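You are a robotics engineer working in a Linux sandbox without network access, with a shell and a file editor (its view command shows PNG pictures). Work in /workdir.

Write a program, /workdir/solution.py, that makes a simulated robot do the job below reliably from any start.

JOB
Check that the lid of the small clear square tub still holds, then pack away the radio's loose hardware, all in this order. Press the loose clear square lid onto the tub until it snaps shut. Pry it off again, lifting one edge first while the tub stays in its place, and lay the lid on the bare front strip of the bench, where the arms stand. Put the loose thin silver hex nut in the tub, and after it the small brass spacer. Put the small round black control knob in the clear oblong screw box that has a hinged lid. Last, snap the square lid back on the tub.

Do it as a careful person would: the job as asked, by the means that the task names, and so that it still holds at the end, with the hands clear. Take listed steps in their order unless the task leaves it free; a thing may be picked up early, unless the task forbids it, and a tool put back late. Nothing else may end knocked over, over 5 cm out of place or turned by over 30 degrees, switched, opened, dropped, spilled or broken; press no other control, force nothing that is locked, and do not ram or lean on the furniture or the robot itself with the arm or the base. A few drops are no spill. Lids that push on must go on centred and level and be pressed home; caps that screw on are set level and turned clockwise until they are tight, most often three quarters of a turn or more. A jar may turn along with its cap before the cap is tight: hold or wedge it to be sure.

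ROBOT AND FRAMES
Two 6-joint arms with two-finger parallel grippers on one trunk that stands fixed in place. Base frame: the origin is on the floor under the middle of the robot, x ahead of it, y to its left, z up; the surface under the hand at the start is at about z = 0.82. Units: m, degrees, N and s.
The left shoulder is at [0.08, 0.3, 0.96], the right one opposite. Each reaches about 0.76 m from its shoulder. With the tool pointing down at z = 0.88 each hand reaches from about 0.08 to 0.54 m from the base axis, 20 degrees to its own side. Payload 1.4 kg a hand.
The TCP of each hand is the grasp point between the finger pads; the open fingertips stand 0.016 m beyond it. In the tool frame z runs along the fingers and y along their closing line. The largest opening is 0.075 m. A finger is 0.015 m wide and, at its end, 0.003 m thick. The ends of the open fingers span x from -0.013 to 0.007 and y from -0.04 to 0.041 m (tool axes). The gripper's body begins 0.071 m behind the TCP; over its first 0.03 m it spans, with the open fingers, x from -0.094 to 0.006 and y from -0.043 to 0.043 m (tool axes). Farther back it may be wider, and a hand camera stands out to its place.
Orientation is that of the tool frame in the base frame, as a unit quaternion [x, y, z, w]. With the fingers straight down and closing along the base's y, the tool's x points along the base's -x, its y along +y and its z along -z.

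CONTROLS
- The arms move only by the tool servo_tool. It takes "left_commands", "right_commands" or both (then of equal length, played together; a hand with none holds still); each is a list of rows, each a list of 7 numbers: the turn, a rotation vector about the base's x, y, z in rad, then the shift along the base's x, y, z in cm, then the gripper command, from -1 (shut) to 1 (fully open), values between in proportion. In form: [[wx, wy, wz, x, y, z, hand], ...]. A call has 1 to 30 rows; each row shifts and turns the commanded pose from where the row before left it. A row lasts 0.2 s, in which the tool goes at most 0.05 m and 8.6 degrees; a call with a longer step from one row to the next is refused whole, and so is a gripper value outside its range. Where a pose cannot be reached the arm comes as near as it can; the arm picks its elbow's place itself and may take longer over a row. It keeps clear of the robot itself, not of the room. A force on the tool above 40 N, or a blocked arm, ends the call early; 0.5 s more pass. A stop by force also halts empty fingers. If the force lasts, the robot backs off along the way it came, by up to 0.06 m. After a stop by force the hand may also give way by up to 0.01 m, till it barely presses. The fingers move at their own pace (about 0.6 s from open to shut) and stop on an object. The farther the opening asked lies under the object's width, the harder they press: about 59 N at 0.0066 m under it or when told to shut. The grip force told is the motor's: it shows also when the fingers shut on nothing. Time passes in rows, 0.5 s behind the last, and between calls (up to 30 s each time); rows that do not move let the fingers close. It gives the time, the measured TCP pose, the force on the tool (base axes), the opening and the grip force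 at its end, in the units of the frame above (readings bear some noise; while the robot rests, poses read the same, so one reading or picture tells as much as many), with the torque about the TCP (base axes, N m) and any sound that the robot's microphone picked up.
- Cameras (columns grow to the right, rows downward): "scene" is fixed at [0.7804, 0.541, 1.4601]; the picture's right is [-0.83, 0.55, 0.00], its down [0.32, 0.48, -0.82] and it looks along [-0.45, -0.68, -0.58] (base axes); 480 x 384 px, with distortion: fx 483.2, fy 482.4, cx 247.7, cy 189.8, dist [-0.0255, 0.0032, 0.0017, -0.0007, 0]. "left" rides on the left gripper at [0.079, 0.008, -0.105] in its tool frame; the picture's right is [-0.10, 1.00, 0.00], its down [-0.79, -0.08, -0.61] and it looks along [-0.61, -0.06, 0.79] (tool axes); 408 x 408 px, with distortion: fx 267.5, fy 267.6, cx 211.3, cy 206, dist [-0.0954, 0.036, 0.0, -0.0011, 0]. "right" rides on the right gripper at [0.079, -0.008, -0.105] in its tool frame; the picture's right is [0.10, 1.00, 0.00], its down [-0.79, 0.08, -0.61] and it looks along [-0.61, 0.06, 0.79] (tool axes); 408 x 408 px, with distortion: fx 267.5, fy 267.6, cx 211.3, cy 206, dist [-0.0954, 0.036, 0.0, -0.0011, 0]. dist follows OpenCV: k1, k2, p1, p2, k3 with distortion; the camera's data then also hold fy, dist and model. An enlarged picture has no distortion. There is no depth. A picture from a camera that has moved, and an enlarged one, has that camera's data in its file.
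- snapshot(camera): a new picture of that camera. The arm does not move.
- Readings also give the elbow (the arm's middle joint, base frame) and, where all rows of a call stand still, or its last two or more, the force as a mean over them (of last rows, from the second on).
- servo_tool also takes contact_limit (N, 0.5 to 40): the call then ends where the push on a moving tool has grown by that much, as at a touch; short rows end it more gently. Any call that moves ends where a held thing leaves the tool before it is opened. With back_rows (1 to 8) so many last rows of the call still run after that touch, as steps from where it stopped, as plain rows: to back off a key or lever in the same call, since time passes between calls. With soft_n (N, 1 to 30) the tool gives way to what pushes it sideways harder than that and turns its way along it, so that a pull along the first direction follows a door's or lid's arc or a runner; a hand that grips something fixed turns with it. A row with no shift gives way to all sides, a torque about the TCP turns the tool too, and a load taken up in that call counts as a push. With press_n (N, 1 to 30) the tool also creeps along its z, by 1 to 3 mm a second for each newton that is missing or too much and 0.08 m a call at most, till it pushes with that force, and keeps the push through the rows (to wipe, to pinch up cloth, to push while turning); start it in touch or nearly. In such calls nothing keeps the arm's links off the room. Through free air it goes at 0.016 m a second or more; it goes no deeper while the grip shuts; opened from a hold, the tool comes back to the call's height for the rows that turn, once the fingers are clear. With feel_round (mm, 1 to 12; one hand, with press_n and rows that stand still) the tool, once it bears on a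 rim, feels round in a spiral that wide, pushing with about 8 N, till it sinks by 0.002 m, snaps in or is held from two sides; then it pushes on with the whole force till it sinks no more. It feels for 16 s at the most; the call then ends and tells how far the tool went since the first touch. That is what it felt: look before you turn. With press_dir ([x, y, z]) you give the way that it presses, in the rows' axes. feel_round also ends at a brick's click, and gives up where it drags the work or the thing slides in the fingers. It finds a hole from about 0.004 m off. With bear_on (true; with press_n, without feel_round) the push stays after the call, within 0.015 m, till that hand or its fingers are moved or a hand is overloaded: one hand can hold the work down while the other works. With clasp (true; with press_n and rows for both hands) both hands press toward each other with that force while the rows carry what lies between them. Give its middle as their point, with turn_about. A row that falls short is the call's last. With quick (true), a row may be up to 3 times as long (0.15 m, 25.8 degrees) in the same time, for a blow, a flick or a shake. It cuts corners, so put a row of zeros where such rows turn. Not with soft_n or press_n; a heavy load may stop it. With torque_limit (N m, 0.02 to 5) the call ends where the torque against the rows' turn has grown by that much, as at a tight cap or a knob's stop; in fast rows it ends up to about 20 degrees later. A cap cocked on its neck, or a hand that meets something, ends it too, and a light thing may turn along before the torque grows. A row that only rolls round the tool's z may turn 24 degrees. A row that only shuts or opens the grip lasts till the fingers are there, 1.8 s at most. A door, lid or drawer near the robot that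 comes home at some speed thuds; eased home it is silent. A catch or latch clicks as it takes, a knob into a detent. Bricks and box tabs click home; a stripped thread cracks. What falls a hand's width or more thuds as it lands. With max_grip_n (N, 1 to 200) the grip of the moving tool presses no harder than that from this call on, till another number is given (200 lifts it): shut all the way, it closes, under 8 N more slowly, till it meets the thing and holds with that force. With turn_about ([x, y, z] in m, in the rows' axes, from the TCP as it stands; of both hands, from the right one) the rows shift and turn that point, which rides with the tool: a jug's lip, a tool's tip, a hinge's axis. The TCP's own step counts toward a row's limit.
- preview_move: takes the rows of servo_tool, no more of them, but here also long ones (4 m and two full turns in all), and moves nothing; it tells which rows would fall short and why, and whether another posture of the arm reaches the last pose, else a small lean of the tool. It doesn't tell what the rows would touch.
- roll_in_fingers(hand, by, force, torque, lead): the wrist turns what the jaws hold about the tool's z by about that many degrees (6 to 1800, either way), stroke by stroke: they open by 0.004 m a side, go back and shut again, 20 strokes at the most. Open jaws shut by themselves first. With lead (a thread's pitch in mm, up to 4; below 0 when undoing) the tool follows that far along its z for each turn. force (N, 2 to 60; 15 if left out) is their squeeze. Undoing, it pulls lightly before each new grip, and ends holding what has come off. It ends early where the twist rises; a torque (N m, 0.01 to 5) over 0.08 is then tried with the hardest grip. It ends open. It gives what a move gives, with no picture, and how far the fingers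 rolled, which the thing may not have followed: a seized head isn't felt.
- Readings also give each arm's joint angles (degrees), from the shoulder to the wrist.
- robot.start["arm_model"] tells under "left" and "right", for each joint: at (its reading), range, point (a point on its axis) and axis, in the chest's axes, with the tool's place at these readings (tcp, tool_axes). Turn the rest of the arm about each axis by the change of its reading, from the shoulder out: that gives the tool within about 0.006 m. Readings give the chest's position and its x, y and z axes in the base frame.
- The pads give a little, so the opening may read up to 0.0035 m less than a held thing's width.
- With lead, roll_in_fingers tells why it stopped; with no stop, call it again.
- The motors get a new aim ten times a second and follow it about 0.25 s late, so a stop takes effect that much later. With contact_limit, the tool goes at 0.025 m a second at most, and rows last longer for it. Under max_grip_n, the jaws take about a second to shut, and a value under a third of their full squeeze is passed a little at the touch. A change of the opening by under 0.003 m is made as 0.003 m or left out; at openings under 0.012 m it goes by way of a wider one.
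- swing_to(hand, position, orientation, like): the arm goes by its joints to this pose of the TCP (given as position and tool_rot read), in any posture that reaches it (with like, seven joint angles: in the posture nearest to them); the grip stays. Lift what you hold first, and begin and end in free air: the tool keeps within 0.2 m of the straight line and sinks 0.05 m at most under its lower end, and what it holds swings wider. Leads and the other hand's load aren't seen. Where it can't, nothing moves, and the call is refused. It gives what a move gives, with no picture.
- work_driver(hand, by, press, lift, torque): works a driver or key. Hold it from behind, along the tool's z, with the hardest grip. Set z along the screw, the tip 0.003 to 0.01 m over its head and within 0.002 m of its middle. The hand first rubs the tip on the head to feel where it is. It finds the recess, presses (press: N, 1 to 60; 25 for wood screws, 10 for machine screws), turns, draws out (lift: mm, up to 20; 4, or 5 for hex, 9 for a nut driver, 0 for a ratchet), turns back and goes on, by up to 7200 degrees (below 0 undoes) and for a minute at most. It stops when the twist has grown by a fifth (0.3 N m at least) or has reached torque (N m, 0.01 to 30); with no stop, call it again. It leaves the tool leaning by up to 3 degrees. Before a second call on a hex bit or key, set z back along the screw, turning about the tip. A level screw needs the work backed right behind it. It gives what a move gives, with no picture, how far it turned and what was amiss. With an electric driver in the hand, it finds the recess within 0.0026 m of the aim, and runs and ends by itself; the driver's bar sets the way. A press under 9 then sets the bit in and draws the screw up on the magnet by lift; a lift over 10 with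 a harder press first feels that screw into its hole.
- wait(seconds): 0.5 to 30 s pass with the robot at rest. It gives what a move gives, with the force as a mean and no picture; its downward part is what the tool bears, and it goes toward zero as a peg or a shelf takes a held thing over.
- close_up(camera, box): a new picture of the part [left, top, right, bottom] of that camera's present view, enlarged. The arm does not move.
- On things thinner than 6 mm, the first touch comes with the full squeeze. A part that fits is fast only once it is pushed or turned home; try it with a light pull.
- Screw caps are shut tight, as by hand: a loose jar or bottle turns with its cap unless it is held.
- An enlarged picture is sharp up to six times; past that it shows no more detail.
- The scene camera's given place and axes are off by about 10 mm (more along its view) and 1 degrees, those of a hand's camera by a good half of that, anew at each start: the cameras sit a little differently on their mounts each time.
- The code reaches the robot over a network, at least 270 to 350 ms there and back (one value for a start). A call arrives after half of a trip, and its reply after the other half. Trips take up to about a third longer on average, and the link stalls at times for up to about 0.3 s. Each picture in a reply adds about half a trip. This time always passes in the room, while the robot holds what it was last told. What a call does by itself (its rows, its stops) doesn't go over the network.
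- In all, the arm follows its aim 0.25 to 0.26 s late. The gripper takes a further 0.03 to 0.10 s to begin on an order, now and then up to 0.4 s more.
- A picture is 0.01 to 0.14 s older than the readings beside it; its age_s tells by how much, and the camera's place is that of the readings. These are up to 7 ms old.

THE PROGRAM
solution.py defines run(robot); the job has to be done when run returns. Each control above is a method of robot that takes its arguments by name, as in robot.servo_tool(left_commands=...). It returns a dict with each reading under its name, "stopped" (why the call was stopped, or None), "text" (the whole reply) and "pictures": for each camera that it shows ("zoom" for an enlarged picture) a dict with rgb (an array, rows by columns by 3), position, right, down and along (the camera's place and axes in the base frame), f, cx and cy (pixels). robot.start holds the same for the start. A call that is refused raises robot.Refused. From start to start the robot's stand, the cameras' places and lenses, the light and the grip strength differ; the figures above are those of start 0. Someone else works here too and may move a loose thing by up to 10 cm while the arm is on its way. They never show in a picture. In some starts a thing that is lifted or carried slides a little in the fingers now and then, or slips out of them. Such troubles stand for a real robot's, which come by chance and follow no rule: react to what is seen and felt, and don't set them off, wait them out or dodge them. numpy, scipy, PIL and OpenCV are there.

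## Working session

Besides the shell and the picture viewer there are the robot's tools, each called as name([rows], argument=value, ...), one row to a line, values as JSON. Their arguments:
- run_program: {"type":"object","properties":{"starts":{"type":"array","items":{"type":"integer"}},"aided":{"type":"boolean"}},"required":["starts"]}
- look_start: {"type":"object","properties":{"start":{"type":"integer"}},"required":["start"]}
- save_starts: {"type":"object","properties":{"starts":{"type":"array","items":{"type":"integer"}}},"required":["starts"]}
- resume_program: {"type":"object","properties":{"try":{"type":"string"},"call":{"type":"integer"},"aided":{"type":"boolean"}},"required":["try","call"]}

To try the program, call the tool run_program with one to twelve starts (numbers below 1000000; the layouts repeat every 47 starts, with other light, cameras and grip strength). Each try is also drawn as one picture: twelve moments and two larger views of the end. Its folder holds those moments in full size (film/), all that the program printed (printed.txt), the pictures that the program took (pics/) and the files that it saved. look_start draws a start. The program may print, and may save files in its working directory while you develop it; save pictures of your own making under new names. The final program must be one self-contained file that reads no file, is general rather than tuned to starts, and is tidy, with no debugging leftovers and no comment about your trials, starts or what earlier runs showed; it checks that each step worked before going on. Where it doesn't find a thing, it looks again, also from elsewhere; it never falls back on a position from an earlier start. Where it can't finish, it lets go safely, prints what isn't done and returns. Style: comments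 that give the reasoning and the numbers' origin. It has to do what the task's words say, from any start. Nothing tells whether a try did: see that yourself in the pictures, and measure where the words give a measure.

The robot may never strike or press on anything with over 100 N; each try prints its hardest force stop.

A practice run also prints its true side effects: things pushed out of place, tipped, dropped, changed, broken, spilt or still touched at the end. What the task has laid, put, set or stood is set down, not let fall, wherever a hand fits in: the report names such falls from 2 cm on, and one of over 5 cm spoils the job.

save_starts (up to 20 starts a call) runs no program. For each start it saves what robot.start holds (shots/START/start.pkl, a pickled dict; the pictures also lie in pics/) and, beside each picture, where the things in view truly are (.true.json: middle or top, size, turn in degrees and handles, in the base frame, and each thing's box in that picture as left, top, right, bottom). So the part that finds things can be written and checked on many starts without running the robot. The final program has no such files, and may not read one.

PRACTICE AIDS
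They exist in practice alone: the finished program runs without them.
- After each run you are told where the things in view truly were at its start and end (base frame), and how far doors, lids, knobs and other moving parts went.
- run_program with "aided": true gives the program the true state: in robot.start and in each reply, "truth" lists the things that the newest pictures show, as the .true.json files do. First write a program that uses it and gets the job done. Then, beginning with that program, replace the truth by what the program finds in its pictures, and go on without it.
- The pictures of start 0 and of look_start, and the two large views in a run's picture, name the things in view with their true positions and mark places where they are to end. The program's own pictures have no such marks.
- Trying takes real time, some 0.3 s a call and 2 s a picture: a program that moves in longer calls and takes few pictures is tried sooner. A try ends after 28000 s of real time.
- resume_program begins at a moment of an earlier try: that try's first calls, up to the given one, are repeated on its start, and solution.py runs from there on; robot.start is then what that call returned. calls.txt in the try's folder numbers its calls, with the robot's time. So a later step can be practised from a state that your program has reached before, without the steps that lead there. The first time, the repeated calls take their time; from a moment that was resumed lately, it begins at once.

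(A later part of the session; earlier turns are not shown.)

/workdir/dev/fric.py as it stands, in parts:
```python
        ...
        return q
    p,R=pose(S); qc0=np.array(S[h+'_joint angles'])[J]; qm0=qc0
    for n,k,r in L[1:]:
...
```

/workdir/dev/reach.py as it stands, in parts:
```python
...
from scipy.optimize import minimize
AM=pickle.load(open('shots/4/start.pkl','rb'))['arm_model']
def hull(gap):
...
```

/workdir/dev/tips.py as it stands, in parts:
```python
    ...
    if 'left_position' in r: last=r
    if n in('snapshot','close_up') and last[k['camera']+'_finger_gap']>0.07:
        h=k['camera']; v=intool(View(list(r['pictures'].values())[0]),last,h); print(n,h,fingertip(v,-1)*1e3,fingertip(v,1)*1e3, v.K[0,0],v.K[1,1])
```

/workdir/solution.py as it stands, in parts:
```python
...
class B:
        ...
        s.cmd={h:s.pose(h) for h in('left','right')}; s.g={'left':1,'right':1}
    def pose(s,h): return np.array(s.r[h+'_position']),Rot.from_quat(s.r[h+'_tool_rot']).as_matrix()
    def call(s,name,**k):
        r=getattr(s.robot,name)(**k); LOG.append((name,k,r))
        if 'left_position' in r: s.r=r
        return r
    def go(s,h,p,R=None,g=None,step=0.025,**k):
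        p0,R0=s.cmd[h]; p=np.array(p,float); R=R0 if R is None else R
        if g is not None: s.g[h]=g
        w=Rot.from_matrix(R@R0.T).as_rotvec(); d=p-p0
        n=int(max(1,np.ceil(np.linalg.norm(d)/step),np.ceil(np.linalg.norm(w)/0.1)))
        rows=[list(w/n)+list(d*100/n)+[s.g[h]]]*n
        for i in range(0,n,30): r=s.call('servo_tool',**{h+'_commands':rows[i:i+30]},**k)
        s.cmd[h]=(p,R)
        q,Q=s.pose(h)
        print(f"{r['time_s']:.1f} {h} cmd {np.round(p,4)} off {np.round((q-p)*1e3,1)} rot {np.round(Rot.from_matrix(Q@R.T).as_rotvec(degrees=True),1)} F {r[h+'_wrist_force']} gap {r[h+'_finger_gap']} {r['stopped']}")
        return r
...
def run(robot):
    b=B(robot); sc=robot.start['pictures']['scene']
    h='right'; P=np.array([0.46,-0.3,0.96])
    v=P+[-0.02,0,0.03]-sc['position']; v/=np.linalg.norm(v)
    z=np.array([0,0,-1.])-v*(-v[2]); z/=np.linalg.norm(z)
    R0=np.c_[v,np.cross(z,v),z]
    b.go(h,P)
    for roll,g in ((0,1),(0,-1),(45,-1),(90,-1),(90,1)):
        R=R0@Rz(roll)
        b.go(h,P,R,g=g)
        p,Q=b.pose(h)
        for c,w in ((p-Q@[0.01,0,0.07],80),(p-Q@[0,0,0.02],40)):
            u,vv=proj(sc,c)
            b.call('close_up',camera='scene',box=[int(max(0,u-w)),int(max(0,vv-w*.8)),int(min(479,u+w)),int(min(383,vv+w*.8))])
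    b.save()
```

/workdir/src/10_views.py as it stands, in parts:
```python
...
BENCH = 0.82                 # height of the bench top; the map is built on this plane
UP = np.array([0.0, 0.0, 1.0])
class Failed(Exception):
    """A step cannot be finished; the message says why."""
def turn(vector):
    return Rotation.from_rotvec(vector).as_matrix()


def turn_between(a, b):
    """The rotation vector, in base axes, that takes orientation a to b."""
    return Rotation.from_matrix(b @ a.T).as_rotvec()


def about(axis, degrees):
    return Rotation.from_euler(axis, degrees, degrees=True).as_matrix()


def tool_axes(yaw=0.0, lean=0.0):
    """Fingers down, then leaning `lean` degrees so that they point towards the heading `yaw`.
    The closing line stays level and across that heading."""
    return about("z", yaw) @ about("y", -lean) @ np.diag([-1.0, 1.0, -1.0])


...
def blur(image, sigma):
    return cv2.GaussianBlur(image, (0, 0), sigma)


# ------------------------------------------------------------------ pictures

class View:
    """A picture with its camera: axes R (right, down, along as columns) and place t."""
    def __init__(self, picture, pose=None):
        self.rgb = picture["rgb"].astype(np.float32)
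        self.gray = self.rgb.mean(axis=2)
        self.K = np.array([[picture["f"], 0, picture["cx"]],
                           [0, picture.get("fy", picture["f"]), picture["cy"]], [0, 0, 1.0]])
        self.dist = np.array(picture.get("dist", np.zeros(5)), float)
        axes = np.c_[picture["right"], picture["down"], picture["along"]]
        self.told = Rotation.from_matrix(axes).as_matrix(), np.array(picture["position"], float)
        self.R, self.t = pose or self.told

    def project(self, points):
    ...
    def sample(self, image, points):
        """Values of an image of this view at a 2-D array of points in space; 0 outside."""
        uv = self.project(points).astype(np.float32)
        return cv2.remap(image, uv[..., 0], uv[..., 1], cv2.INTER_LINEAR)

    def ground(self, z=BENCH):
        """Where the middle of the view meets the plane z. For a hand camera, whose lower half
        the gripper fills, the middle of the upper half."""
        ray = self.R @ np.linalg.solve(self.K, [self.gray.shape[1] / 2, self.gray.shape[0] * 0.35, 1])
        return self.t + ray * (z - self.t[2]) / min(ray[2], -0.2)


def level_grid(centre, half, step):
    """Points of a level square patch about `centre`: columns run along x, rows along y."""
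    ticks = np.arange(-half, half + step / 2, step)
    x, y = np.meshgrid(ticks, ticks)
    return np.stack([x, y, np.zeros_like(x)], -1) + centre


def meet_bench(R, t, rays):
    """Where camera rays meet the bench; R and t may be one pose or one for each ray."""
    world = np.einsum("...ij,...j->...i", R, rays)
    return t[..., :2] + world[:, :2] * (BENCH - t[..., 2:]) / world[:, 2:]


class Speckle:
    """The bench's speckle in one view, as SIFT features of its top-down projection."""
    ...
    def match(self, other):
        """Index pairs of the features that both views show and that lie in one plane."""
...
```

```bash
cd /workdir; cat >> src/10_views.py <<'E'


class BenchMap:
    """Speckle features of the bench in a few views whose poses agree with each other.

    The joint readings are off by millimetres and degrees. Any later picture that shows some of the
    same speckle gives its camera's true pose over the bench to a few tenths of a millimetre."""

    def __init__(self):
        self.frames = []

    def build(self, views):
        """Adjust the views' poses until each speckle lies at one place, seen from all of them."""
        frames = [Speckle(view) for view in views]
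        links = [(i, j, a.match(b)[::4]) for i, a in enumerate(frames) for j, b in enumerate(frames[:i])
                 if np.linalg.norm(a.view.ground() - b.view.ground()) < 0.25]
        links = [link for link in links if len(link[2])]
        if not links:
            raise Failed("the hand cameras show no bench texture to measure against")
        first = np.concatenate([np.full(len(m), i) for i, _, m in links])
        second = np.concatenate([np.full(len(m), j) for _, j, m in links])
        rays1 = np.concatenate([frames[i].rays[m[:, 0]] for i, _, m in links])
        rays2 = np.concatenate([frames[j].rays[m[:, 1]] for _, j, m in links])
        R0, t0 = np.array([v.R for v in views]), np.array([v.t for v in views])

        def poses(x):
            x = x.reshape(-1, 6)
            return turn(x[:, :3]) @ R0, t0 + x[:, 3:]

        def misfit(x):
            R, t = poses(x)
            apart = meet_bench(R[first], t[first], rays1) - meet_bench(R[second], t[second], rays2)
            # As an angle (1 mrad is a quarter pixel), so that a smaller map is no better fit.
            apart /= (t[first, 2:] + t[second, 2:]) / 2 - BENCH
            return np.r_[apart.ravel() / 0.001, (x.reshape(-1, 6) / np.repeat([0.1, 0.01], 3)).ravel()]

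        x = least_squares(misfit, np.zeros(6 * len(views)), x_scale="jac").x
        x = least_squares(misfit, x, x_scale="jac", loss="soft_l1", f_scale=2).x
        for view, R, t in zip(views, *poses(x)):
            view.R, view.t = R, t
        self.frames = [frames[i] for i in sorted({*first, *second})]

    def rescale(self, factor, about_point):
        for frame in self.frames:
            frame.view.t = about_point + (frame.view.t - about_point) * factor

    def locate(self, view):
        """Correct the view's pose by the speckle that it shows. Tells whether that worked."""
        if not self.frames:
            return False
        new = Speckle(view)
        rays, places = [], []
        for frame in sorted(self.frames, key=lambda f: np.linalg.norm(f.view.ground() - view.ground()))[:3]:
            pairs = new.match(frame)
            rays.append(new.rays[pairs[:, 0]])
            places.append(frame.places()[pairs[:, 1]])
        rays, places = np.concatenate(rays), np.concatenate(places)
        # A small or narrow patch of speckle leaves the camera's tilt open.
        if len(rays) < 40 or np.sqrt(np.linalg.eigvalsh(np.cov(places.T))[0]) < 0.008:
            return False
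        x = least_squares(lambda x: (meet_bench(turn(x[:3]) @ view.R, view.t + x[3:], rays) - places).ravel(),
                          np.zeros(6), x_scale="jac", loss="soft_l1", f_scale=0.0003).x
        view.R, view.t = turn(x[:3]) @ view.R, view.t + x[3:]
        return True
E
cat > src/20_arms.py <<'E'


# ------------------------------------------------------------------ arms

OPEN = 0.075                 # the largest opening
TIP = 0.016                  # the fingertips stand this far beyond the TCP ...
TIP_HALF = 0.006             # ... and end in an edge that runs this far to either side along the tool's x
# How far each joint rests behind its command for friction, from moving it to and fro.
DEAD_BAND = np.radians([0.2, 0.65, 0.35, 0.25, 0.2, 0.25])


class Link:
    """The connection to the robot, with its newest readings and what it has heard."""

    def __init__(self, robot):
        self.robot, self.readings, self.heard = robot, robot.start, []

    def call(self, name, **arguments):
        reply = getattr(self.robot, name)(**arguments)
        if "left_position" in reply:
            self.readings = reply
        self.heard += [str(value) for key, value in reply.items() if "sound" in key]
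        return reply


class Kinematics:
    """One arm's chain as robot.start describes it. Angles are in rad."""

    def __init__(self, model, chest):
        self.used = [i for i, axis in enumerate(model["axis"]) if any(axis)]
        self.at = np.radians(model["at"])[self.used]
        self.low, self.high = np.radians(model["range"])[self.used].T
        self.axes = np.array(model["axis"])[self.used]
        self.axes /= np.linalg.norm(self.axes, axis=1, keepdims=True)
        self.points = np.array(model["point"])[self.used] + chest
        self.tcp = np.array(model["tcp"]) + chest
        self.tool = Rotation.from_matrix(np.transpose(model["tool_axes"])).as_matrix()
        # The elbow is straight at 14 degrees; beyond, the arm would fold the other way.
        self.low[2] = np.radians(15)

    def forward(self, q):
        """The TCP, the tool's axes, and the Jacobian (rows: shift, then turn)."""
        R, t, axes, points = np.eye(3), np.zeros(3), [], []
        for axis, point, step in zip(self.axes, self.points, turn(self.axes * (q - self.at)[:, None])):
            axes.append(R @ axis)
            points.append(R @ point + t)
            R, t = R @ step, t + R @ (point - step @ point)
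        tcp = R @ self.tcp + t
        return tcp, R @ self.tool, np.c_[np.cross(axes, tcp - np.array(points)), axes].T

    def inverse(self, p, R, q=None):
        """Joint angles within the limits that give this pose, or None."""
        q = self.at if q is None else q
        for _ in range(60):
            here, axes, jacobian = self.forward(q)
            miss = np.r_[p - here, turn_between(axes, R)]
            if np.abs(miss).max() < 2e-5:
                return q
            step = np.linalg.solve(jacobian.T @ jacobian + 1e-6 * np.eye(6), jacobian.T @ miss)
            q = np.clip(q + step / max(1, np.abs(step).max() / 0.3), self.low, self.high)
        return None

    def room(self, p, R):
        """Degrees that the joint nearest to its end has left at this pose; -1 if out of reach."""
        q = self.inverse(p, R)
        return -1 if q is None else np.degrees(np.minimum(q - self.low, self.high - q).min())


def find_fingertip(view, side):
    """Where the outline of an open finger ends, on the plane of the tips. `view` is in tool axes."""
    step = 0.0001
    grid = level_grid(np.array([0.004, side * 0.039, TIP]), 0.018, step)
    patch = view.sample(view.gray, grid)
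    dark, light = np.percentile(patch, 4), np.percentile(patch[:, 200:], 60)
    _, labels, stats, _ = cv2.connectedComponentsWithStats((blur(patch, 2) < (dark + light) / 2).astype(np.uint8))
    finger = labels == 1 + np.argmax(stats[1:, cv2.CC_STAT_AREA])
    end = np.flatnonzero(finger.sum(axis=0) >= 10)[-1]
    return grid[0, 0] + np.array([end, np.nonzero(finger[:, max(end - 20, 0):end + 1])[0].mean(), 0]) * step


class Arm:
    """One arm. All poses that go in and out are true ones over the bench map, not readings."""

    def __init__(self, name, link, bench):
        self.name, self.link, self.bench = name, link, bench
        self.side = 1 if name == "left" else -1
        self.chain = Kinematics(link.readings["arm_model"][name], np.array(link.readings["chest position"]))
        self.opening = OPEN
        self.slack = np.zeros(6)                     # command minus reading of each joint
        self.errors = []                             # (regressors, true minus read pose) at each picture
        self.weights, self.rest = np.zeros(15), np.zeros(6)
        p, R = self.read()
        told_R, told_t = View(link.readings["pictures"][name]).told
        self.camera = R.T @ told_R, R.T @ (told_t - p)   # in tool axes

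    # ---- readings

    def reading(self, what):
        return np.array(self.link.readings[f"{self.name}_{what}"], float)

    def read(self):
        return self.reading("position"), Rotation.from_quat(self.reading("tool_rot")).as_matrix()

    def joints(self):
        return np.radians(self.reading("joint angles"))[self.chain.used]

    def gap(self):
        return float(self.reading("finger_gap"))

    def regressors(self, q):
        """How the true pose departs from the read one for: an offset in each joint, sag in the three
        that bear weight, a shift of the whole arm, and a turn of the hand. Scaled to likely sizes."""
        p, R, jacobian = self.chain.forward(q)
        weight_torque = np.r_[-UP, np.cross(R @ [-0.044, 0, -0.12], -UP)] @ jacobian
        return np.c_[jacobian * 0.03, (jacobian * weight_torque)[:, 1:4] * 0.05,
                     np.eye(6, 3) * 0.01, np.r_[np.zeros((3, 3)), R] * 0.01]

    def error(self, q):
        return self.regressors(q) @ self.weights + self.rest

    def pose(self):
        p, R = self.read()
        error = self.error(self.joints())
        return p + error[:3], turn(error[3:]) @ R

    def to_reading(self, p, R):
        """The read pose, and joint angles, at which the tool truly has the pose p, R."""
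        q = self.joints()
        for _ in range(3):
            error = self.error(q)
            aim = p - error[:3], turn(-error[3:]) @ R
            q = self.chain.inverse(*aim, q)
            if q is None:
                raise Failed(f"the {self.name} arm cannot reach {np.round(p, 3)}")
        return aim, q

    # ---- pictures

    def snapshot(self):
        """A picture, posed by the readings as corrected so far."""
        p, R = self.pose()
        picture = self.link.call("snapshot", camera=self.name)["pictures"][self.name]
        return View(picture, (R @ self.camera[0], p + R @ self.camera[1]))

    def look(self):
        """A picture, posed by the bench map where that can be done; the arm learns from it."""
        view = self.snapshot()
        view.located = self.bench.locate(view)
        if view.located:
            self.learn(view, self.joints(), *self.read())
        return view

    def zoom(self, view, centre, radius):
        """An enlarged picture around a point, from where `view` was just taken."""
        return zoom(self.link, self.name, view, centre, radius)

    def learn(self, view, q, read_p, read_R):
        """Refit the error model, and make it exact at the pose of this newest picture."""
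        R = view.R @ self.camera[0].T
        error = np.r_[view.t - R @ self.camera[1] - read_p, turn_between(read_R, R)]
        self.errors.append((self.regressors(q), error))
        A, b = (np.concatenate([entry[k] / (POSE_NOISE[:, None] if k == 0 else POSE_NOISE)
                                for entry in self.errors]) for k in (0, 1))
        self.weights = np.linalg.solve(A.T @ A + np.eye(A.shape[1]), A.T @ b)
        self.rest = error - self.regressors(q) @ self.weights

    def calibrate_camera(self):
        """Find where the camera truly sits on the hand, from the open fingertips in its picture."""
        view = self.snapshot()
        view.R, view.t = R, t = self.camera
        close = self.zoom(view, np.array([0.004, 0, TIP]), 0.062)
        seen = (np.array([find_fingertip(close, side) for side in (-1, 1)]) - t) @ R
        # The outline ends at this corner of a finger: the mean over many mounts of the camera.
        corners = np.array([[0.0066, side * (self.gap() / 2 + 0.0018), 0.014] for side in (-1, 1)])

        def misfit(x):
            local = (corners - t - x[3:]) @ turn(x[:3]) @ R
            return np.r_[(local[:, :2] / local[:, 2:] - seen[:, :2] / seen[:, 2:]).ravel() / 0.001,
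                         x / np.repeat([0.006, 0.005], 3)]

        x = least_squares(misfit, np.zeros(6), x_scale=0.01).x
        self.camera = turn(x[:3]) @ R, t + x[3:]

    # ---- moves

    def play(self, steps, **options):
        """Send steps (shift in m, then turn in rad) as rows. Returns why they were stopped, or None."""
        grip = float(np.clip(2 * self.opening / OPEN - 1, -1, 1))
        rows = [[*map(float, step[3:]), *map(float, step[:3] * 100), grip] for step in steps]
        for first in range(0, len(rows), 30):
            reply = self.link.call("servo_tool", **{f"{self.name}_commands": rows[first:first + 30]}, **options)
            if reply["stopped"]:
                return reply["stopped"]
        return None

    def shift(self, shift, spin=(0, 0, 0), pace=0.01, **options):
        """Move the command by a set amount, whatever the arm does: for moves in contact."""
        step = np.r_[shift, spin].astype(float)
        count = int(max(np.linalg.norm(shift) / pace, np.linalg.norm(spin) / (4 * pace), 0.1) + 0.999)
        return self.tracked([step / count] * count, **options)

    def tracked(self, steps, **options):
        """Play steps and keep account of how far the command then leads each joint."""
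        p, R = self.read()
        before = self.chain.forward(self.joints())[2] @ self.slack
        p, R = p + before[:3], turn(before[3:]) @ R
        for step in steps:
            p, R = p + step[:3], turn(step[3:]) @ R
        stopped = self.play(steps, **options)
        here, axes = self.read()
        self.slack = np.zeros(6) if stopped else self.in_joints(np.r_[p - here, turn_between(axes, R)])
        return stopped

    def in_joints(self, step, q=None):
        jacobian = self.chain.forward(self.joints() if q is None else q)[2]
        return np.linalg.solve(jacobian.T @ jacobian + 1e-5 * np.eye(6), jacobian.T @ step)

    def move(self, p, R=None, pace=0.02, by_joints=False, **options):
        """Go to a pose in free air, on a straight line or, for long ways, evenly in all joints.

        Friction holds each joint back by its dead band, so the command leads it by as much."""
        (aim_p, aim_R), goal = self.to_reading(p, self.pose()[1] if R is None else R)
        (here, axes), start = self.read(), self.joints()
        way = np.r_[aim_p - here, turn_between(axes, aim_R)]
        count = int(max(np.linalg.norm(way[:3]) / pace, np.linalg.norm(way[3:]) / (4 * pace), 1) + 0.999)
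        if by_joints:
            poses = [self.chain.forward(q)[:2] for q in np.linspace(start, goal, count + 1)]
            steps = np.array([np.r_[b[0] - a[0], turn_between(a[1], b[1])] for a, b in zip(poses, poses[1:])])
            steps[:, :3] += (way[:3] - steps[:, :3].sum(axis=0)) / count
            ahead = goal - start
        else:
            steps = np.tile(way / count, (count, 1))
            ahead = self.in_joints(way, goal)
        lead = np.where(np.abs(ahead) > np.radians(0.06), np.sign(ahead) * DEAD_BAND,
                        np.clip(self.slack, -DEAD_BAND, DEAD_BAND))
        early = min(count, 2)
        steps[:early] += self.chain.forward(start)[2] @ (lead - self.slack) / early
        stopped = self.tracked(steps, **options)
        self.slack = np.clip(self.slack, -1.3 * DEAD_BAND, 1.3 * DEAD_BAND)
        return stopped

    def miss(self, p, R):
        """How far the tool is from a pose, a degree counting as a millimetre."""
        here, axes = self.pose()
        return max(np.linalg.norm(p - here), np.degrees(np.linalg.norm(turn_between(axes, R))) * 0.001)

    def settle(self, p, R, within=0.0005, pace=0.01):
        """Go to a pose and go on correcting by the readings."""
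        for _ in range(7):
            if self.miss(p, R) < within:
                break
            self.move(p, R, pace)

    def grip(self, opening, **options):
        self.opening = opening
        self.play([np.zeros(6)] * 2, **options)


POSE_NOISE = np.repeat([0.0005, 0.003], 3)       # what play in the joints leaves unexplained: m, rad


def zoom(link, camera, view, centre, radius):
    """An enlarged picture of the ball about `centre`, posed as `view`, the camera's present one."""
    height, width = view.gray.shape
    u, v = view.project(centre)
    half = np.clip(view.K[0, 0] * radius / ((centre - view.t) @ view.R[:, 2]), height / 12, height / 2 - 1)
    wide = half * width / height
    u, v = np.clip(u, wide, width - 1 - wide), np.clip(v, half, height - 1 - half)
    box = [int(u - wide), int(v - half), int(u + wide), int(v + half)]
    return View(link.call("close_up", camera=camera, box=box)["pictures"]["zoom"], (view.R, view.t))
E
cat > dev/head.py <<'E'


import pickle, time
np.set_printoptions(precision=2, suppress=True, linewidth=170)
REC=[]
def rec(tag,view,**k):
    REC.append(dict(tag=tag,rgb=view.rgb.astype(np.uint8),K=view.K,dist=view.dist,R=view.R.copy(),t=view.t.copy(),told=view.told,**k))
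def dump(**k): pickle.dump(dict(rec=REC,**k),open('rec.pkl','wb'))
def show(a,p,R,tag=''):
    q,Q=a.pose(); print(f"{a.link.readings['time_s']:.1f} {tag} {a.name} miss mm",(q-p)*1e3,'deg',np.degrees(turn_between(R,Q)),'F',a.reading('wrist_force'),'gap',a.gap())
E
cat > dev/t1.py <<'E'
def run(robot):
    link=Link(robot); bench=BenchMap(); arms=[Arm(n,link,bench) for n in ('left','right')]
    T={t['name']:t for t in robot.start['truth']}
    tub=np.array(T['clear nut tub']['centre']); off=tub-[.42,-.04,.832]
    views=[];info=[]
    for a in arms:
        for i,(x,y,z,lean) in enumerate([(.36,.26,.95,0),(.34,.12,.95,0),(.42,.11,.95,12),(.50,.12,.95,25),(.48,.26,.95,15)]):
            p=np.array([x,y*a.side,z]);R=tool_axes(0,lean); a.move(p,R,pace=0.03,by_joints=True); show(a,p,R)
            if i==0: a.calibrate_camera(); print('cam',a.camera[1]*1e3)
            v=a.snapshot(); views.append(v); info.append((a,a.joints(),*a.read()))
    t0=time.time(); bench.build(views); print('build',time.time()-t0,len(bench.frames))
    for v,(a,q,p,R) in zip(views,info): a.learn(v,q,p,R); rec('survey',v,arm=a.name,q=q,read=(p,R),camera=a.camera)
    L,Rr=arms
    def visit(a,tag,X,yaw,lean,rad,h=0.045):
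        R=tool_axes(yaw,lean); p=np.array(X)+[0,0,h]; p[:2]+=about('z',yaw)[:2,0]*0.012
        a.move(p+[0,0,0.03],R,pace=0.03,by_joints=True); show(a,p+[0,0,0.03],R,tag+' arrive')
        for k in range(2):
            a.settle(p,R); show(a,p,R,'  settled'); t0=time.time(); v=a.look(); show(a,p,R,f'  looked {v.located} {time.time()-t0:.1f}')
        rec(tag,v,arm=a.name,q=a.joints(),read=a.read(),camera=a.camera); rec(tag+'_zoom',a.zoom(v,np.array(X),rad))
        a.move(p+[0,0,0.04],R)
    visit(Rr,'nut',off+[.445,-.22,.821],0,0,0.025)
    visit(Rr,'tub',off+[.42,-.04,.844],0,20,0.05)
    Rr.move(np.array([.36,-.3,.95]),tool_axes(),pace=0.03,by_joints=True)
    visit(L,'knob',off+[.54,.14,.834],-20,28,0.025)
    visit(L,'spacer',off+[.465,.08,.823],-90,10,0.025)
    visit(L,'lid',off+[.35,.08,.824],0,15,0.05)
    visit(L,'tub',off+[.42,-.04,.844],-90,25,0.05)
    L.move(np.array([.36,.3,.95]),tool_axes(),pace=0.03,by_joints=True)
    sc=View(link.call('snapshot',camera='scene')['pictures']['scene']); rec('scene',sc)
    for tag,X,r in (('bench',off+[.43,0,.82],.1),('box',off+[.72,-.014,.835],.07),('radio',off+[.64,-.03,.84],.13)):
        rec('scene_'+tag,zoom(link,'scene',sc,X,r))
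    dump(off=off,model=robot.start['arm_model'])
E
cat src/10_views.py src/20_arms.py dev/head.py dev/t1.py > solution.py; python3 -c "import solution"
```

```text
(no output)
```

run_program(starts=[3], aided=true)

```text
start 3: the program crashed; ended at 49 s after 42 calls; force stops 0; side effects: none; picture: runs/008_start3/film.png
truly, at the start (base frame, m): clear nut tub middle [0.47, -0.04, 0.832], turned -90.0 degrees; brass spacer middle [0.515, 0.08, 0.823], turned -90.0 degrees; spare control knob middle [0.59, 0.14, 0.827], turned -90.0 degrees; clear screw box middle [0.773, -0.014, 0.834], turned -72.0 degrees; clear tub lid middle [0.4, 0.08, 0.822], turned -90.0 degrees; tester's sliding jaw middle [0.634, 0.286, 0.842], slid to -0.0 (shut 0.0, open 0.006); cell tester middle [0.649, 0.32, 0.833], turned -90.0 degrees; blue cell tray middle [0.605, 0.46, 0.827], turned -90.0 degrees; battery pack middle [0.655, -0.207, 0.829], turned -89.0 degrees; back cover middle [0.66, -0.216, 0.824], turned -89.0 degrees; precision screwdriver middle [0.735, -0.316, 0.825], turned -131.0 degrees; small hex driver middle [0.743, -0.372, 0.826], turned -154.0 degrees; green filter board middle [0.65, -0.53, 0.826], turned -82.0 degrees; open radio middle [0.66, -0.044, 0.845], turned -90.0 degrees; silicone work mat middle [0.718, -0.108, 0.822], turned -87.0 degrees; silver hex key middle [0.753, -0.157, 0.822], turned 71.0 degrees
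truly, at the end (base frame, m): clear nut tub middle [0.47, -0.04, 0.832], turned -90.0 degrees; thin hex nut middle [0.495, -0.22, 0.821], turned -90.0 degrees; brass spacer middle [0.515, 0.08, 0.823], turned -90.0 degrees; spare control knob middle [0.59, 0.14, 0.827], turned -90.0 degrees; clear screw box middle [0.773, -0.014, 0.834], turned -72.0 degrees; battery pack middle [0.655, -0.207, 0.829], turned -89.0 degrees; back cover middle [0.66, -0.216, 0.824], turned -89.0 degrees; tester's sliding jaw middle [0.634, 0.286, 0.842], slid to -0.0 (shut 0.0, open 0.006); cell tester middle [0.649, 0.32, 0.833], turned -90.0 degrees; black AA cell middle [0.605, 0.41, 0.829], turned 2.0 degrees; open radio middle [0.66, -0.044, 0.845], turned -90.0 degrees; clear tub lid middle [0.4, 0.08, 0.822], turned -90.0 degrees; silicone work mat middle [0.718, -0.108, 0.822], turned -87.0 degrees; purple AA cell middle [0.605, 0.43, 0.829], turned 0.0 degrees; precision screwdriver middle [0.735, -0.316, 0.825], turned -131.0 degrees; silver hex key middle [0.753, -0.157, 0.822], turned 71.0 degrees
truly, parts that move: tester's sliding jaw slides from 0 (shut) to 6 (open) mm: -0 at the start, -0 to -0 on the way, -0 at the end; scale's tare key slides from 0 (shut) to 2 (open) mm: -0 at the start, -0 to -0 on the way, -0 at the end
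1.3  left miss mm [ 0.5 -0.1 -0.9] deg [ 0.    0.34 -0.23] F [-1.   1.6 -2.5] gap 0.0751
cam [ 81.96   1.84 -96.5 ]
5.1  left miss mm [ 1.   0.5 -0.2] deg [-0.23  0.34  0.11] F [-5.6  3.1 -1.1] gap 0.0751
7.2  left miss mm [-0.7 -0.6  0.7] deg [-0.24  0.18  0.09] F [-4.5  1.2 -0.7] gap 0.0751
9.3  left miss mm [ 0.3 -1.1  1.6] deg [-0.27  0.04  0.17] F [-9.6  3.8 -2.8] gap 0.0751
12.0  left miss mm [ 3.3  0.5 -0.3] deg [ 0.13 -0.4  -0.1 ] F [ 1.1 -0.1 -0.9] gap 0.0751
14.1  right miss mm [2.5 0.3 1.6] deg [ 0.   -0.46  0.11] F [ 0.2 -1.2 -1.8] gap 0.0751
cam [  87.91   -6.98 -116.06]
17.8  right miss mm [-0.4  0.6 -1. ] deg [ 0.34 -0.11  0.  ] F [-4.3 -2.9 -2. ] gap 0.0751
19.9  right miss mm [-0.8  0.6  3.1] deg [-0.24  0.18  0.09] F [-4.5 -1.8 -1.7] gap 0.0751
22.1  right miss mm [2.8 2.6 2. ] deg [ 0.45 -0.65  0.1 ] F [1.4 1.3 0.9] gap 0.0751
24.6  right miss mm [ 3.1 -0.8  0.1] deg [ 0.03 -0.74 -0.23] F [9.8 1.7 2.8] gap 0.0751
build 3.459188461303711 10
30.2 nut arrive right miss mm [-1.1   0.17 -0.85] deg [0.02 0.2  0.02] F [-5.9 -1.6 -2.5] gap 0.0751
38.6   settled right miss mm [0.97 0.87 2.74] deg [ 0.01 -0.13  0.02] F [-3.2 -0.7 -1. ] gap 0.0751
38.6   looked True 1.8 right miss mm [ 2.01 -0.73  2.86] deg [ 0.07 -0.14 -0.2 ] F [-3.2 -0.7 -1. ] gap 0.0751
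47.8   settled right miss mm [ 2.21 -0.84  4.44] deg [ 0.06 -0.59 -0.09] F [-6.4 -0.8 -1.1] gap 0.0751
47.8   looked True 2.2 right miss mm [2.11 0.91 4.85] deg [ 0.11 -0.5   0.12] F [-6.4 -0.8 -1.1] gap 0.0751
Traceback (most recent call last):
  File "solution.py", line 493, in run
    visit(Rr,'nut',off+[.445,-.22,.821],0,0,0.025)
    ~~~~~^^^^^^^^^^^^^^^^^^^^^^^^^^^^^^^^^^^^^^^^^
  File "solution.py", line 492, in visit
    a.move(p+[0,0,0.04],R)
    ~~~~~~^^^^^^^^^^^^^^^^
  File "solution.py", line 414, in move
    (aim_p, aim_R), goal = self.to_reading(p, self.pose()[1] if R is None else R)
                           ~~~~~~~~~~~~~~~^^^^^^^^^^^^^^^^^^^^^^^^^^^^^^^^^^^^^^^
  File "solution.py", line 326, in to_reading
    raise Failed(f"the {self.name} arm cannot reach {np.round(p, 3)}")
<run_path>.Failed: the right arm cannot reach [ 0.51 -0.22  0.91]
```

```bash
cd /workdir; cat > dev/t2.py <<'E'
def run(robot):
    link=Link(robot); bench=BenchMap(); a=Arm('right',link,bench)
    rng=np.random.default_rng(0)
    p0=np.array([.42,-.06,.88]); R=tool_axes(0,20)
    a.move(p0,R,by_joints=True)
    Jm=a.chain.forward(a.joints())[2]
    def err(p): 
        q,Q=a.read(); return np.r_[p-q,turn_between(Q,R)]
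    def f(e): return np.r_[e[:3]*1e3,np.degrees(e[3:])].round(1)
    Z=np.zeros(6)
    print(np.degrees(a.joints()))
    for mode in ('reapproach','dither2','dither1'):
        print(mode)
        for trial in range(5):
            p=p0+rng.normal(size=3)*0.003
            out=[]
            for it in range(3):
                e=err(p)
                if mode=='reapproach':
                    b=Jm@np.radians([0.8,-1.8,-1.0,0.9,0.8,0.9])
                    a.play([e+b,Z,-b*.4,-b*.3,-b*.2,-b*.1])
                else:
                    amp=np.linspace(2.2,0.6,9); s=np.r_[0,amp*(-1)**np.arange(9),0]
                    st=[]
                    for d in np.diff(s):
                        st+=[Jm@DEAD_BAND*d]+([Z] if mode=='dither2' else [])
                    st[0]=st[0]+e; a.play(st)
                out.append(f(err(p)))
            print(*out)
    print('steps')
    for k in [1]*14+[-1]*14:
        a.play([np.array([0,0,-0.001*k,0,0,0])]); print(k,f(-err(p0))[:3],np.degrees(a.joints())[1:4],end=' |'+('\n' if rng.random()<2 else ''))
E
cat src/10_views.py src/20_arms.py dev/head.py dev/t2.py > solution.py
```

```text
(no output)
```

run_program(starts=[3], aided=true)

```text
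start 3: the program ran to its end; ended at 184 s after 74 calls; force stops 0; side effects: none; picture: runs/009_start3/film.png
truly, at the start (base frame, m): clear nut tub middle [0.47, -0.04, 0.832], turned -90.0 degrees; brass spacer middle [0.515, 0.08, 0.823], turned -90.0 degrees; spare control knob middle [0.59, 0.14, 0.827], turned -90.0 degrees; clear screw box middle [0.773, -0.014, 0.834], turned -72.0 degrees; clear tub lid middle [0.4, 0.08, 0.822], turned -90.0 degrees; tester's sliding jaw middle [0.634, 0.286, 0.842], slid to -0.0 (shut 0.0, open 0.006); cell tester middle [0.649, 0.32, 0.833], turned -90.0 degrees; blue cell tray middle [0.605, 0.46, 0.827], turned -90.0 degrees; battery pack middle [0.655, -0.207, 0.829], turned -89.0 degrees; back cover middle [0.66, -0.216, 0.824], turned -89.0 degrees; precision screwdriver middle [0.735, -0.316, 0.825], turned -131.0 degrees; small hex driver middle [0.743, -0.372, 0.826], turned -154.0 degrees; green filter board middle [0.65, -0.53, 0.826], turned -82.0 degrees; open radio middle [0.66, -0.044, 0.845], turned -90.0 degrees; silicone work mat middle [0.718, -0.108, 0.822], turned -87.0 degrees; silver hex key middle [0.753, -0.157, 0.822], turned 71.0 degrees
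truly, at the end (base frame, m): clear nut tub middle [0.474, 0.033, 0.832], turned -87.0 degrees; thin hex nut middle [0.495, -0.22, 0.821], turned -90.0 degrees; brass spacer middle [0.515, 0.08, 0.823], turned -90.0 degrees; spare control knob middle [0.59, 0.14, 0.827], turned -90.0 degrees; clear screw box middle [0.773, -0.014, 0.834], turned -72.0 degrees; clear tub lid middle [0.4, 0.08, 0.822], turned -90.0 degrees; open radio middle [0.66, -0.044, 0.845], turned -90.0 degrees; tester's sliding jaw middle [0.634, 0.286, 0.842], slid to -0.0 (shut 0.0, open 0.006); cell tester middle [0.649, 0.32, 0.833], turned -90.0 degrees; blue cell tray middle [0.605, 0.46, 0.827], turned -90.0 degrees; battery pack middle [0.655, -0.207, 0.829], turned -89.0 degrees; back cover middle [0.66, -0.216, 0.824], turned -89.0 degrees; silicone work mat middle [0.718, -0.108, 0.822], turned -87.0 degrees; white tape scrap middle [0.705, 0.072, 0.82], turned -90.0 degrees; silver hex key middle [0.753, -0.157, 0.822], turned 71.0 degrees; dark hex key middle [0.754, -0.18, 0.822], turned -122.0 degrees
truly, parts that move: tester's sliding jaw slides from 0 (shut) to 6 (open) mm: -0 at the start, -0 to -0 on the way, -0 at the end
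4.3 -3.9 -0.2  1.3 -0. ] [ 1.9 -0.1  1.8  0.2  0.   0.3] [-1.3  0.  -2.8 -0.1  0.1 -0. ]
[-0.5  0.2  1.3  0.1 -0.2 -0.3] [-0.4  0.2  1.7 -0.  -0.3  0.2] [ 1.   0.3 -0.   0.1  0.1 -0.1]
[ 0.2 -0.6 -2.2 -0.1  0.1  0.1] [-0.2 -0.2  0.4 -0.1 -0.1 -0.1] [ 1.   1.1  2.7  0.3 -0.4  0.2]
[-0.8 -1.7 -1.  -0.4  0.3 -0.3] [-0.7 -0.3 -1.2  0.   0.2  0.5] [ 0.8  0.4  1.7  0.3 -0.2 -0.3]
[-0.1 -0.2  0.6 -0.1 -0.1  0.1] [-0.6  0.  -2.2 -0.   0.1  0.2] [-0.2  0.2 -0.1 -0.1  0.  -0.4]
dither2
[ 1.6  1.8  4.9  0.3 -0.8  0.1] [-0.2  0.3  2.4  0.  -0.1 -0.1] [-0.3 -0.2  0.2  0.2  0.  -0.1]
[ 0.6  1.   1.2 -0.  -0.2  0.2] [-0.6 -0.3 -1.8  0.   0.3 -0.2] [ 1.1 -0.5 -1.2 -0.1 -0.2 -0. ]
[-0.3 -0.2 -0.1 -0.1  0.   0.1] [-1.9  0.1  0.3  0.   0.1 -0.1] [ 1.1 -0.1  0.8  0.1 -0.3  0. ]
[1.  0.7 0.7 0.1 0.  0.2] [-0.5 -0.  -1.3 -0.1  0.  -0.2] [ 0.4 -0.1 -0.6  0.   0.  -0.1]
[ 0.8  0.4  2.1  0.2 -0.4  0. ] [-0.2  0.1 -2.7 -0.2  0.4  0.2] [0.1 1.2 2.1 0.  0.  0. ]
dither1
[-2.3 -0.2 -0.8 -0.1  0.2  0.1] [ 1.3 -0.4 -0.1  0.  -0.3 -0.2] [-0.5 -0.7 -1.3  0.   0.1 -0.2]
[-1.1  0.5  2.2  0.1 -0.1  0. ] [ 0.4 -0.6 -1.1 -0.2  0.1 -0. ] [-0.2 -0.5 -1.9 -0.1  0.   0.3]
[ 0.5  0.8  2.3  0.2 -0.2 -0.1] [ 0.8  1.7  1.9  0.1 -0.2 -0.1] [-1.6 -1.1 -3.9 -0.4  0.4  0.2]
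[ 0.9 -0.8  0.7  0.2 -0.2 -0.3] [-0.9  0.7  0.6 -0.1  0.   0.1] [ 2.   1.5  1.7  0.4 -0.3 -0.2]
[-1.1 -0.5 -0.5 -0.2  0.   0.4] [-0.1 -0.2 -1.9  0.   0.  -0.1] [-0.1 -0.8 -1.3 -0.3  0.3 -0.1]
steps
1 [4.1 3.1 2.1] [31.4 86.4 45.2] |
1 [4.2 3.  2. ] [31.4 86.4 45.2] |
1 [4.5 3.2 2. ] [31.4 86.4 45.1] |
1 [5.6 3.1 2.1] [31.4 86.4 44.9] |
1 [5.7 3.8 1.7] [31.5 86.4 44.8] |
1 [6.2 4.  1.2] [31.6 86.4 44.6] |
1 [6.8 4.2 0.2] [31.6 86.6 44.2] |
1 [ 5.3  4.6 -1.6] [31.6 87.1 43.9] |
1 [ 5.2  3.8 -1.8] [31.6 87.1 44. ] |
1 [ 5.9  3.4 -2.4] [31.6 87.3 43.6] |
1 [ 5.9  3.8 -2.7] [31.6 87.3 43.5] |
1 [ 5.8  3.2 -4.8] [31.6 87.7 43.1] |
1 [ 5.8  3.3 -5.2] [31.7 87.7 43.1] |
1 [ 5.3  3.2 -7. ] [31.8 88.1 42.7] |
-1 [ 5.2  3.1 -7.2] [31.8 88.1 42.7] |
-1 [ 5.2  3.1 -7.1] [31.8 88.1 42.7] |
-1 [ 5.1  3.1 -7. ] [31.8 88.1 42.8] |
-1 [ 4.9  2.9 -6.8] [31.8 88.  42.9] |
-1 [ 4.9  2.9 -6.8] [31.8 88.  42.9] |
-1 [ 5.2  3.5 -5.5] [31.8 87.6 43.3] |
-1 [ 4.9  3.2 -5.3] [31.8 87.6 43.4] |
-1 [ 4.4  2.7 -5.3] [31.8 87.6 43.6] |
-1 [ 4.6  2.8 -4.1] [31.8 87.3 43.9] |
-1 [ 4.8  3.  -3.1] [31.8 87.  44.1] |
-1 [ 4.7  2.5 -2.9] [31.8 87.  44.3] |
-1 [ 4.4  2.6 -2.5] [31.8 86.8 44.5] |
-1 [ 5.3  3.1 -0.7] [31.8 86.4 44.8] |
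-1 [ 5.1  3.  -0.5] [31.8 86.4 44.9] |
```

```bash
cd /workdir; python3 - <<'E'
s=open('src/20_arms.py').read()
a=s.index("        lead = np.where(np.abs(ahead)"); b=s.index("    def grip(")
s=s[:a]+'''        early = min(count, 2)
        steps[:early] += self.chain.forward(start)[2] @ self.take_up(ahead, 1.0) / early
        stopped = self.tracked(steps, **options)
        self.slack = np.clip(self.slack, -2 * DEAD_BAND, 2 * DEAD_BAND)
        return stopped

    def take_up(self, ahead, share):
        """What each joint's command must gain before that joint starts to move towards `ahead`."""
        sign = np.sign(ahead) * (np.abs(ahead) > np.radians(0.05))
        return sign * np.maximum(share * DEAD_BAND - sign * self.slack, 0)

    def miss(self, p, R):
        here, axes = self.pose()
        return np.r_[p - here, turn_between(axes, R)]

    def settle(self, p, R, flat=0.0005, high=0.0015, degrees=0.5, tries=12, gain=0.7, share=0.7):
        """Creep up on a nearby pose until within the tolerances; tells whether it got there.

        The joints stick and slip by a few tenths of a degree, at random, so this takes small steps
        that leave alone what is good enough already, and stops at the first good reading."""
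        tolerance = np.r_[flat, flat, high, np.full(3, np.radians(degrees))]
        for self.count in range(tries):
            miss = self.miss(p, R) / tolerance
            if np.abs(miss).max() < 1:
                return True
            jacobian = self.chain.forward(self.joints())[2]
            scaled = jacobian / tolerance[:, None]
            ahead = gain * np.linalg.solve(scaled.T @ scaled + np.diag((0.8 * DEAD_BAND / 0.004 / np.radians(0.5)) ** 2),
                                           scaled.T @ miss)
            self.tracked([jacobian @ (ahead + self.take_up(ahead, share))])
        return np.abs(self.miss(p, R) / tolerance).max() < 1

'''+s[b:]
open('src/20_arms.py','w').write(s)
E
cat > dev/t2.py <<'E'
def run(robot):
    link=Link(robot); bench=BenchMap(); a=Arm('right',link,bench)
    p0=np.array([.42,-.08,.90]); R=tool_axes(0,20)
    a.move(p0,R,by_joints=True)
    for gain,share in ((0.7,0.7),(1.0,0.5),(0.6,1.0),(1.0,1.0)):
        rng=np.random.default_rng(0); out=[]
        for trial in range(9):
            p=p0+rng.normal(size=3)*0.003
            a.move(p+[0,0,0.02],R); a.move(p,R,pace=0.007); e=a.miss(p,R)[:3]*1e3
            ok=a.settle(p,R,gain=gain,share=share); out.append((a.count,bool(ok)))
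            if gain==0.7: print(e)
        print(gain,share,out)
E
cat src/10_views.py src/20_arms.py dev/head.py dev/t2.py > solution.py
```

```text
(no output)
```

run_program(starts=[1], aided=true)

```text
start 1: the program ran to its end; ended at 245 s after 210 calls; force stops 0; side effects: none; picture: runs/010_start1/film.png
truly, at the start (base frame, m): clear nut tub middle [0.42, -0.09, 0.832], turned -90.0 degrees; thin hex nut middle [0.445, -0.27, 0.821], turned -90.0 degrees; brass spacer middle [0.465, 0.03, 0.823], turned -90.0 degrees; spare control knob middle [0.54, 0.09, 0.827], turned -90.0 degrees; clear screw box middle [0.723, -0.064, 0.834], turned -72.0 degrees; black AA cell middle [0.555, 0.36, 0.829], turned 2.0 degrees; purple AA cell middle [0.555, 0.38, 0.829], turned 0.0 degrees; blue cell tray middle [0.555, 0.41, 0.827], turned -90.0 degrees; tester's sliding jaw middle [0.584, 0.236, 0.842], slid to -0.0 (shut 0.0, open 0.006); cell tester middle [0.599, 0.27, 0.833], turned -90.0 degrees; battery pack middle [0.605, -0.257, 0.829], turned -89.0 degrees; back cover middle [0.61, -0.266, 0.824], turned -89.0 degrees; clear tub lid middle [0.35, 0.03, 0.822], turned -90.0 degrees; precision screwdriver middle [0.685, -0.366, 0.825], turned -131.0 degrees; open radio middle [0.61, -0.094, 0.845], turned -90.0 degrees; small hex driver middle [0.693, -0.422, 0.826], turned -154.0 degrees
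truly, at the end (base frame, m): clear nut tub middle [0.42, -0.09, 0.832], turned -90.0 degrees; brass spacer middle [0.465, 0.03, 0.823], turned -90.0 degrees; spare control knob middle [0.54, 0.09, 0.827], turned -90.0 degrees; clear screw box middle [0.723, -0.064, 0.834], turned -72.0 degrees; clear tub lid middle [0.35, 0.03, 0.822], turned -90.0 degrees; black AA cell middle [0.555, 0.36, 0.829], turned 2.0 degrees; purple AA cell middle [0.555, 0.38, 0.829], turned 0.0 degrees; open radio middle [0.61, -0.094, 0.845], turned -90.0 degrees; blue cell tray middle [0.555, 0.41, 0.827], turned -90.0 degrees; tester's sliding jaw middle [0.584, 0.236, 0.842], slid to -0.0 (shut 0.0, open 0.006); cell tester middle [0.599, 0.27, 0.833], turned -90.0 degrees; battery pack middle [0.605, -0.257, 0.829], turned -89.0 degrees; white tape scrap middle [0.655, 0.022, 0.82], turned -90.0 degrees; silicone work mat middle [0.668, -0.158, 0.822], turned -87.0 degrees; back cover middle [0.61, -0.266, 0.824], turned -89.0 degrees; silver hex key middle [0.703, -0.207, 0.822], turned 71.0 degrees
truly, parts that move: tester's sliding jaw slides from 0 (shut) to 6 (open) mm: -0 at the start, -0 to -0 on the way, -0 at the end
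[-0.32 -0.1  -0.48]
[-1.89 -0.51 -2.22]
[-0.19 -1.56  0.39]
[-0.9  -0.17 -0.88]
[ 0.42 -1.36 -1.54]
[-0.9   0.37 -0.65]
[-0.27 -0.97 -1.39]
[-1.7  -0.6  -3.15]
[-0.59 -1.12 -4.03]
0.7 0.7 [(0, True), (5, True), (2, True), (2, True), (1, True), (3, True), (3, True), (3, True), (2, True)]
1.0 0.5 [(7, True), (1, True), (4, True), (0, True), (9, True), (6, True), (0, True), (0, True), (7, True)]
0.6 1.0 [(6, True), (2, True), (5, True), (1, True), (2, True), (9, True), (3, True), (1, True), (2, True)]
1.0 1.0 [(9, True), (5, True), (5, True), (3, True), (7, True), (10, True), (2, True), (4, True), (6, True)]
```

```bash
cd /workdir; python3 - <<'E'
s=open('src/20_arms.py').read()
s=s.replace(", tries=12, gain=0.7, share=0.7):",", tries=12):").replace("for self.count in range(tries)","for _ in range(tries)")
s=s.replace("""            ahead = gain * np.linalg.solve(scaled.T @ scaled + np.diag((0.8 * DEAD_BAND / 0.004 / np.radians(0.5)) ** 2),
                                           scaled.T @ miss)
            self.tracked([jacobian @ (ahead + self.take_up(ahead, share))])""",
"""            # Joints with much friction are spared, and steps fall 30 % short: a slip overshoots.
            ahead = 0.7 * np.linalg.solve(scaled.T @ scaled + np.diag((DEAD_BAND / 4.4e-5) ** 2), scaled.T @ miss)
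            self.tracked([jacobian @ (ahead + self.take_up(ahead, 0.7))])""")
open('src/20_arms.py','w').write(s)
s=open('dev/t1.py').read()
s=s.replace("visit(Rr,'nut',off+[.445,-.22,.821],0,0,0.025)","visit(Rr,'nut',off+[.445,-.22,.821],0,10,0.025)")
s=s.replace("""        for k in range(2):
            a.settle(p,R); show(a,p,R,'  settled'); t0=time.time(); v=a.look(); show(a,p,R,f'  looked {v.located} {time.time()-t0:.1f}')
""","""        v=a.look(); show(a,p+[0,0,0.03],R,f'  looked {v.located}'); rec(tag+'_far',v,arm=a.name,q=a.joints(),read=a.read(),camera=a.camera)
        a.move(p,R); show(a,p,R,'  moved'); v=a.look(); show(a,p,R,f'  looked {v.located}')
""").replace("a.move(p+[0,0,0.04],R)","a.move(p+[0,0,0.03],R)")
s=s.replace("    link=Link(robot);","    link=TLink(robot);")
open('dev/t1.py','w').write(s)
s=open('dev/head.py').read()
s=s.replace("told=view.told,","told=view.told,truth=dict(TRUTH),")+'''TRUTH={}
class TLink(Link):
    def call(s,name,**k):
        r=Link.call(s,name,**k)
        for t in r.get('truth') or []: TRUTH[t['name']]=t
        return r
'''
open('dev/head.py','w').write(s)
E
cat src/10_views.py src/20_arms.py dev/head.py dev/t1.py > solution.py
```

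```text
(no output)
```

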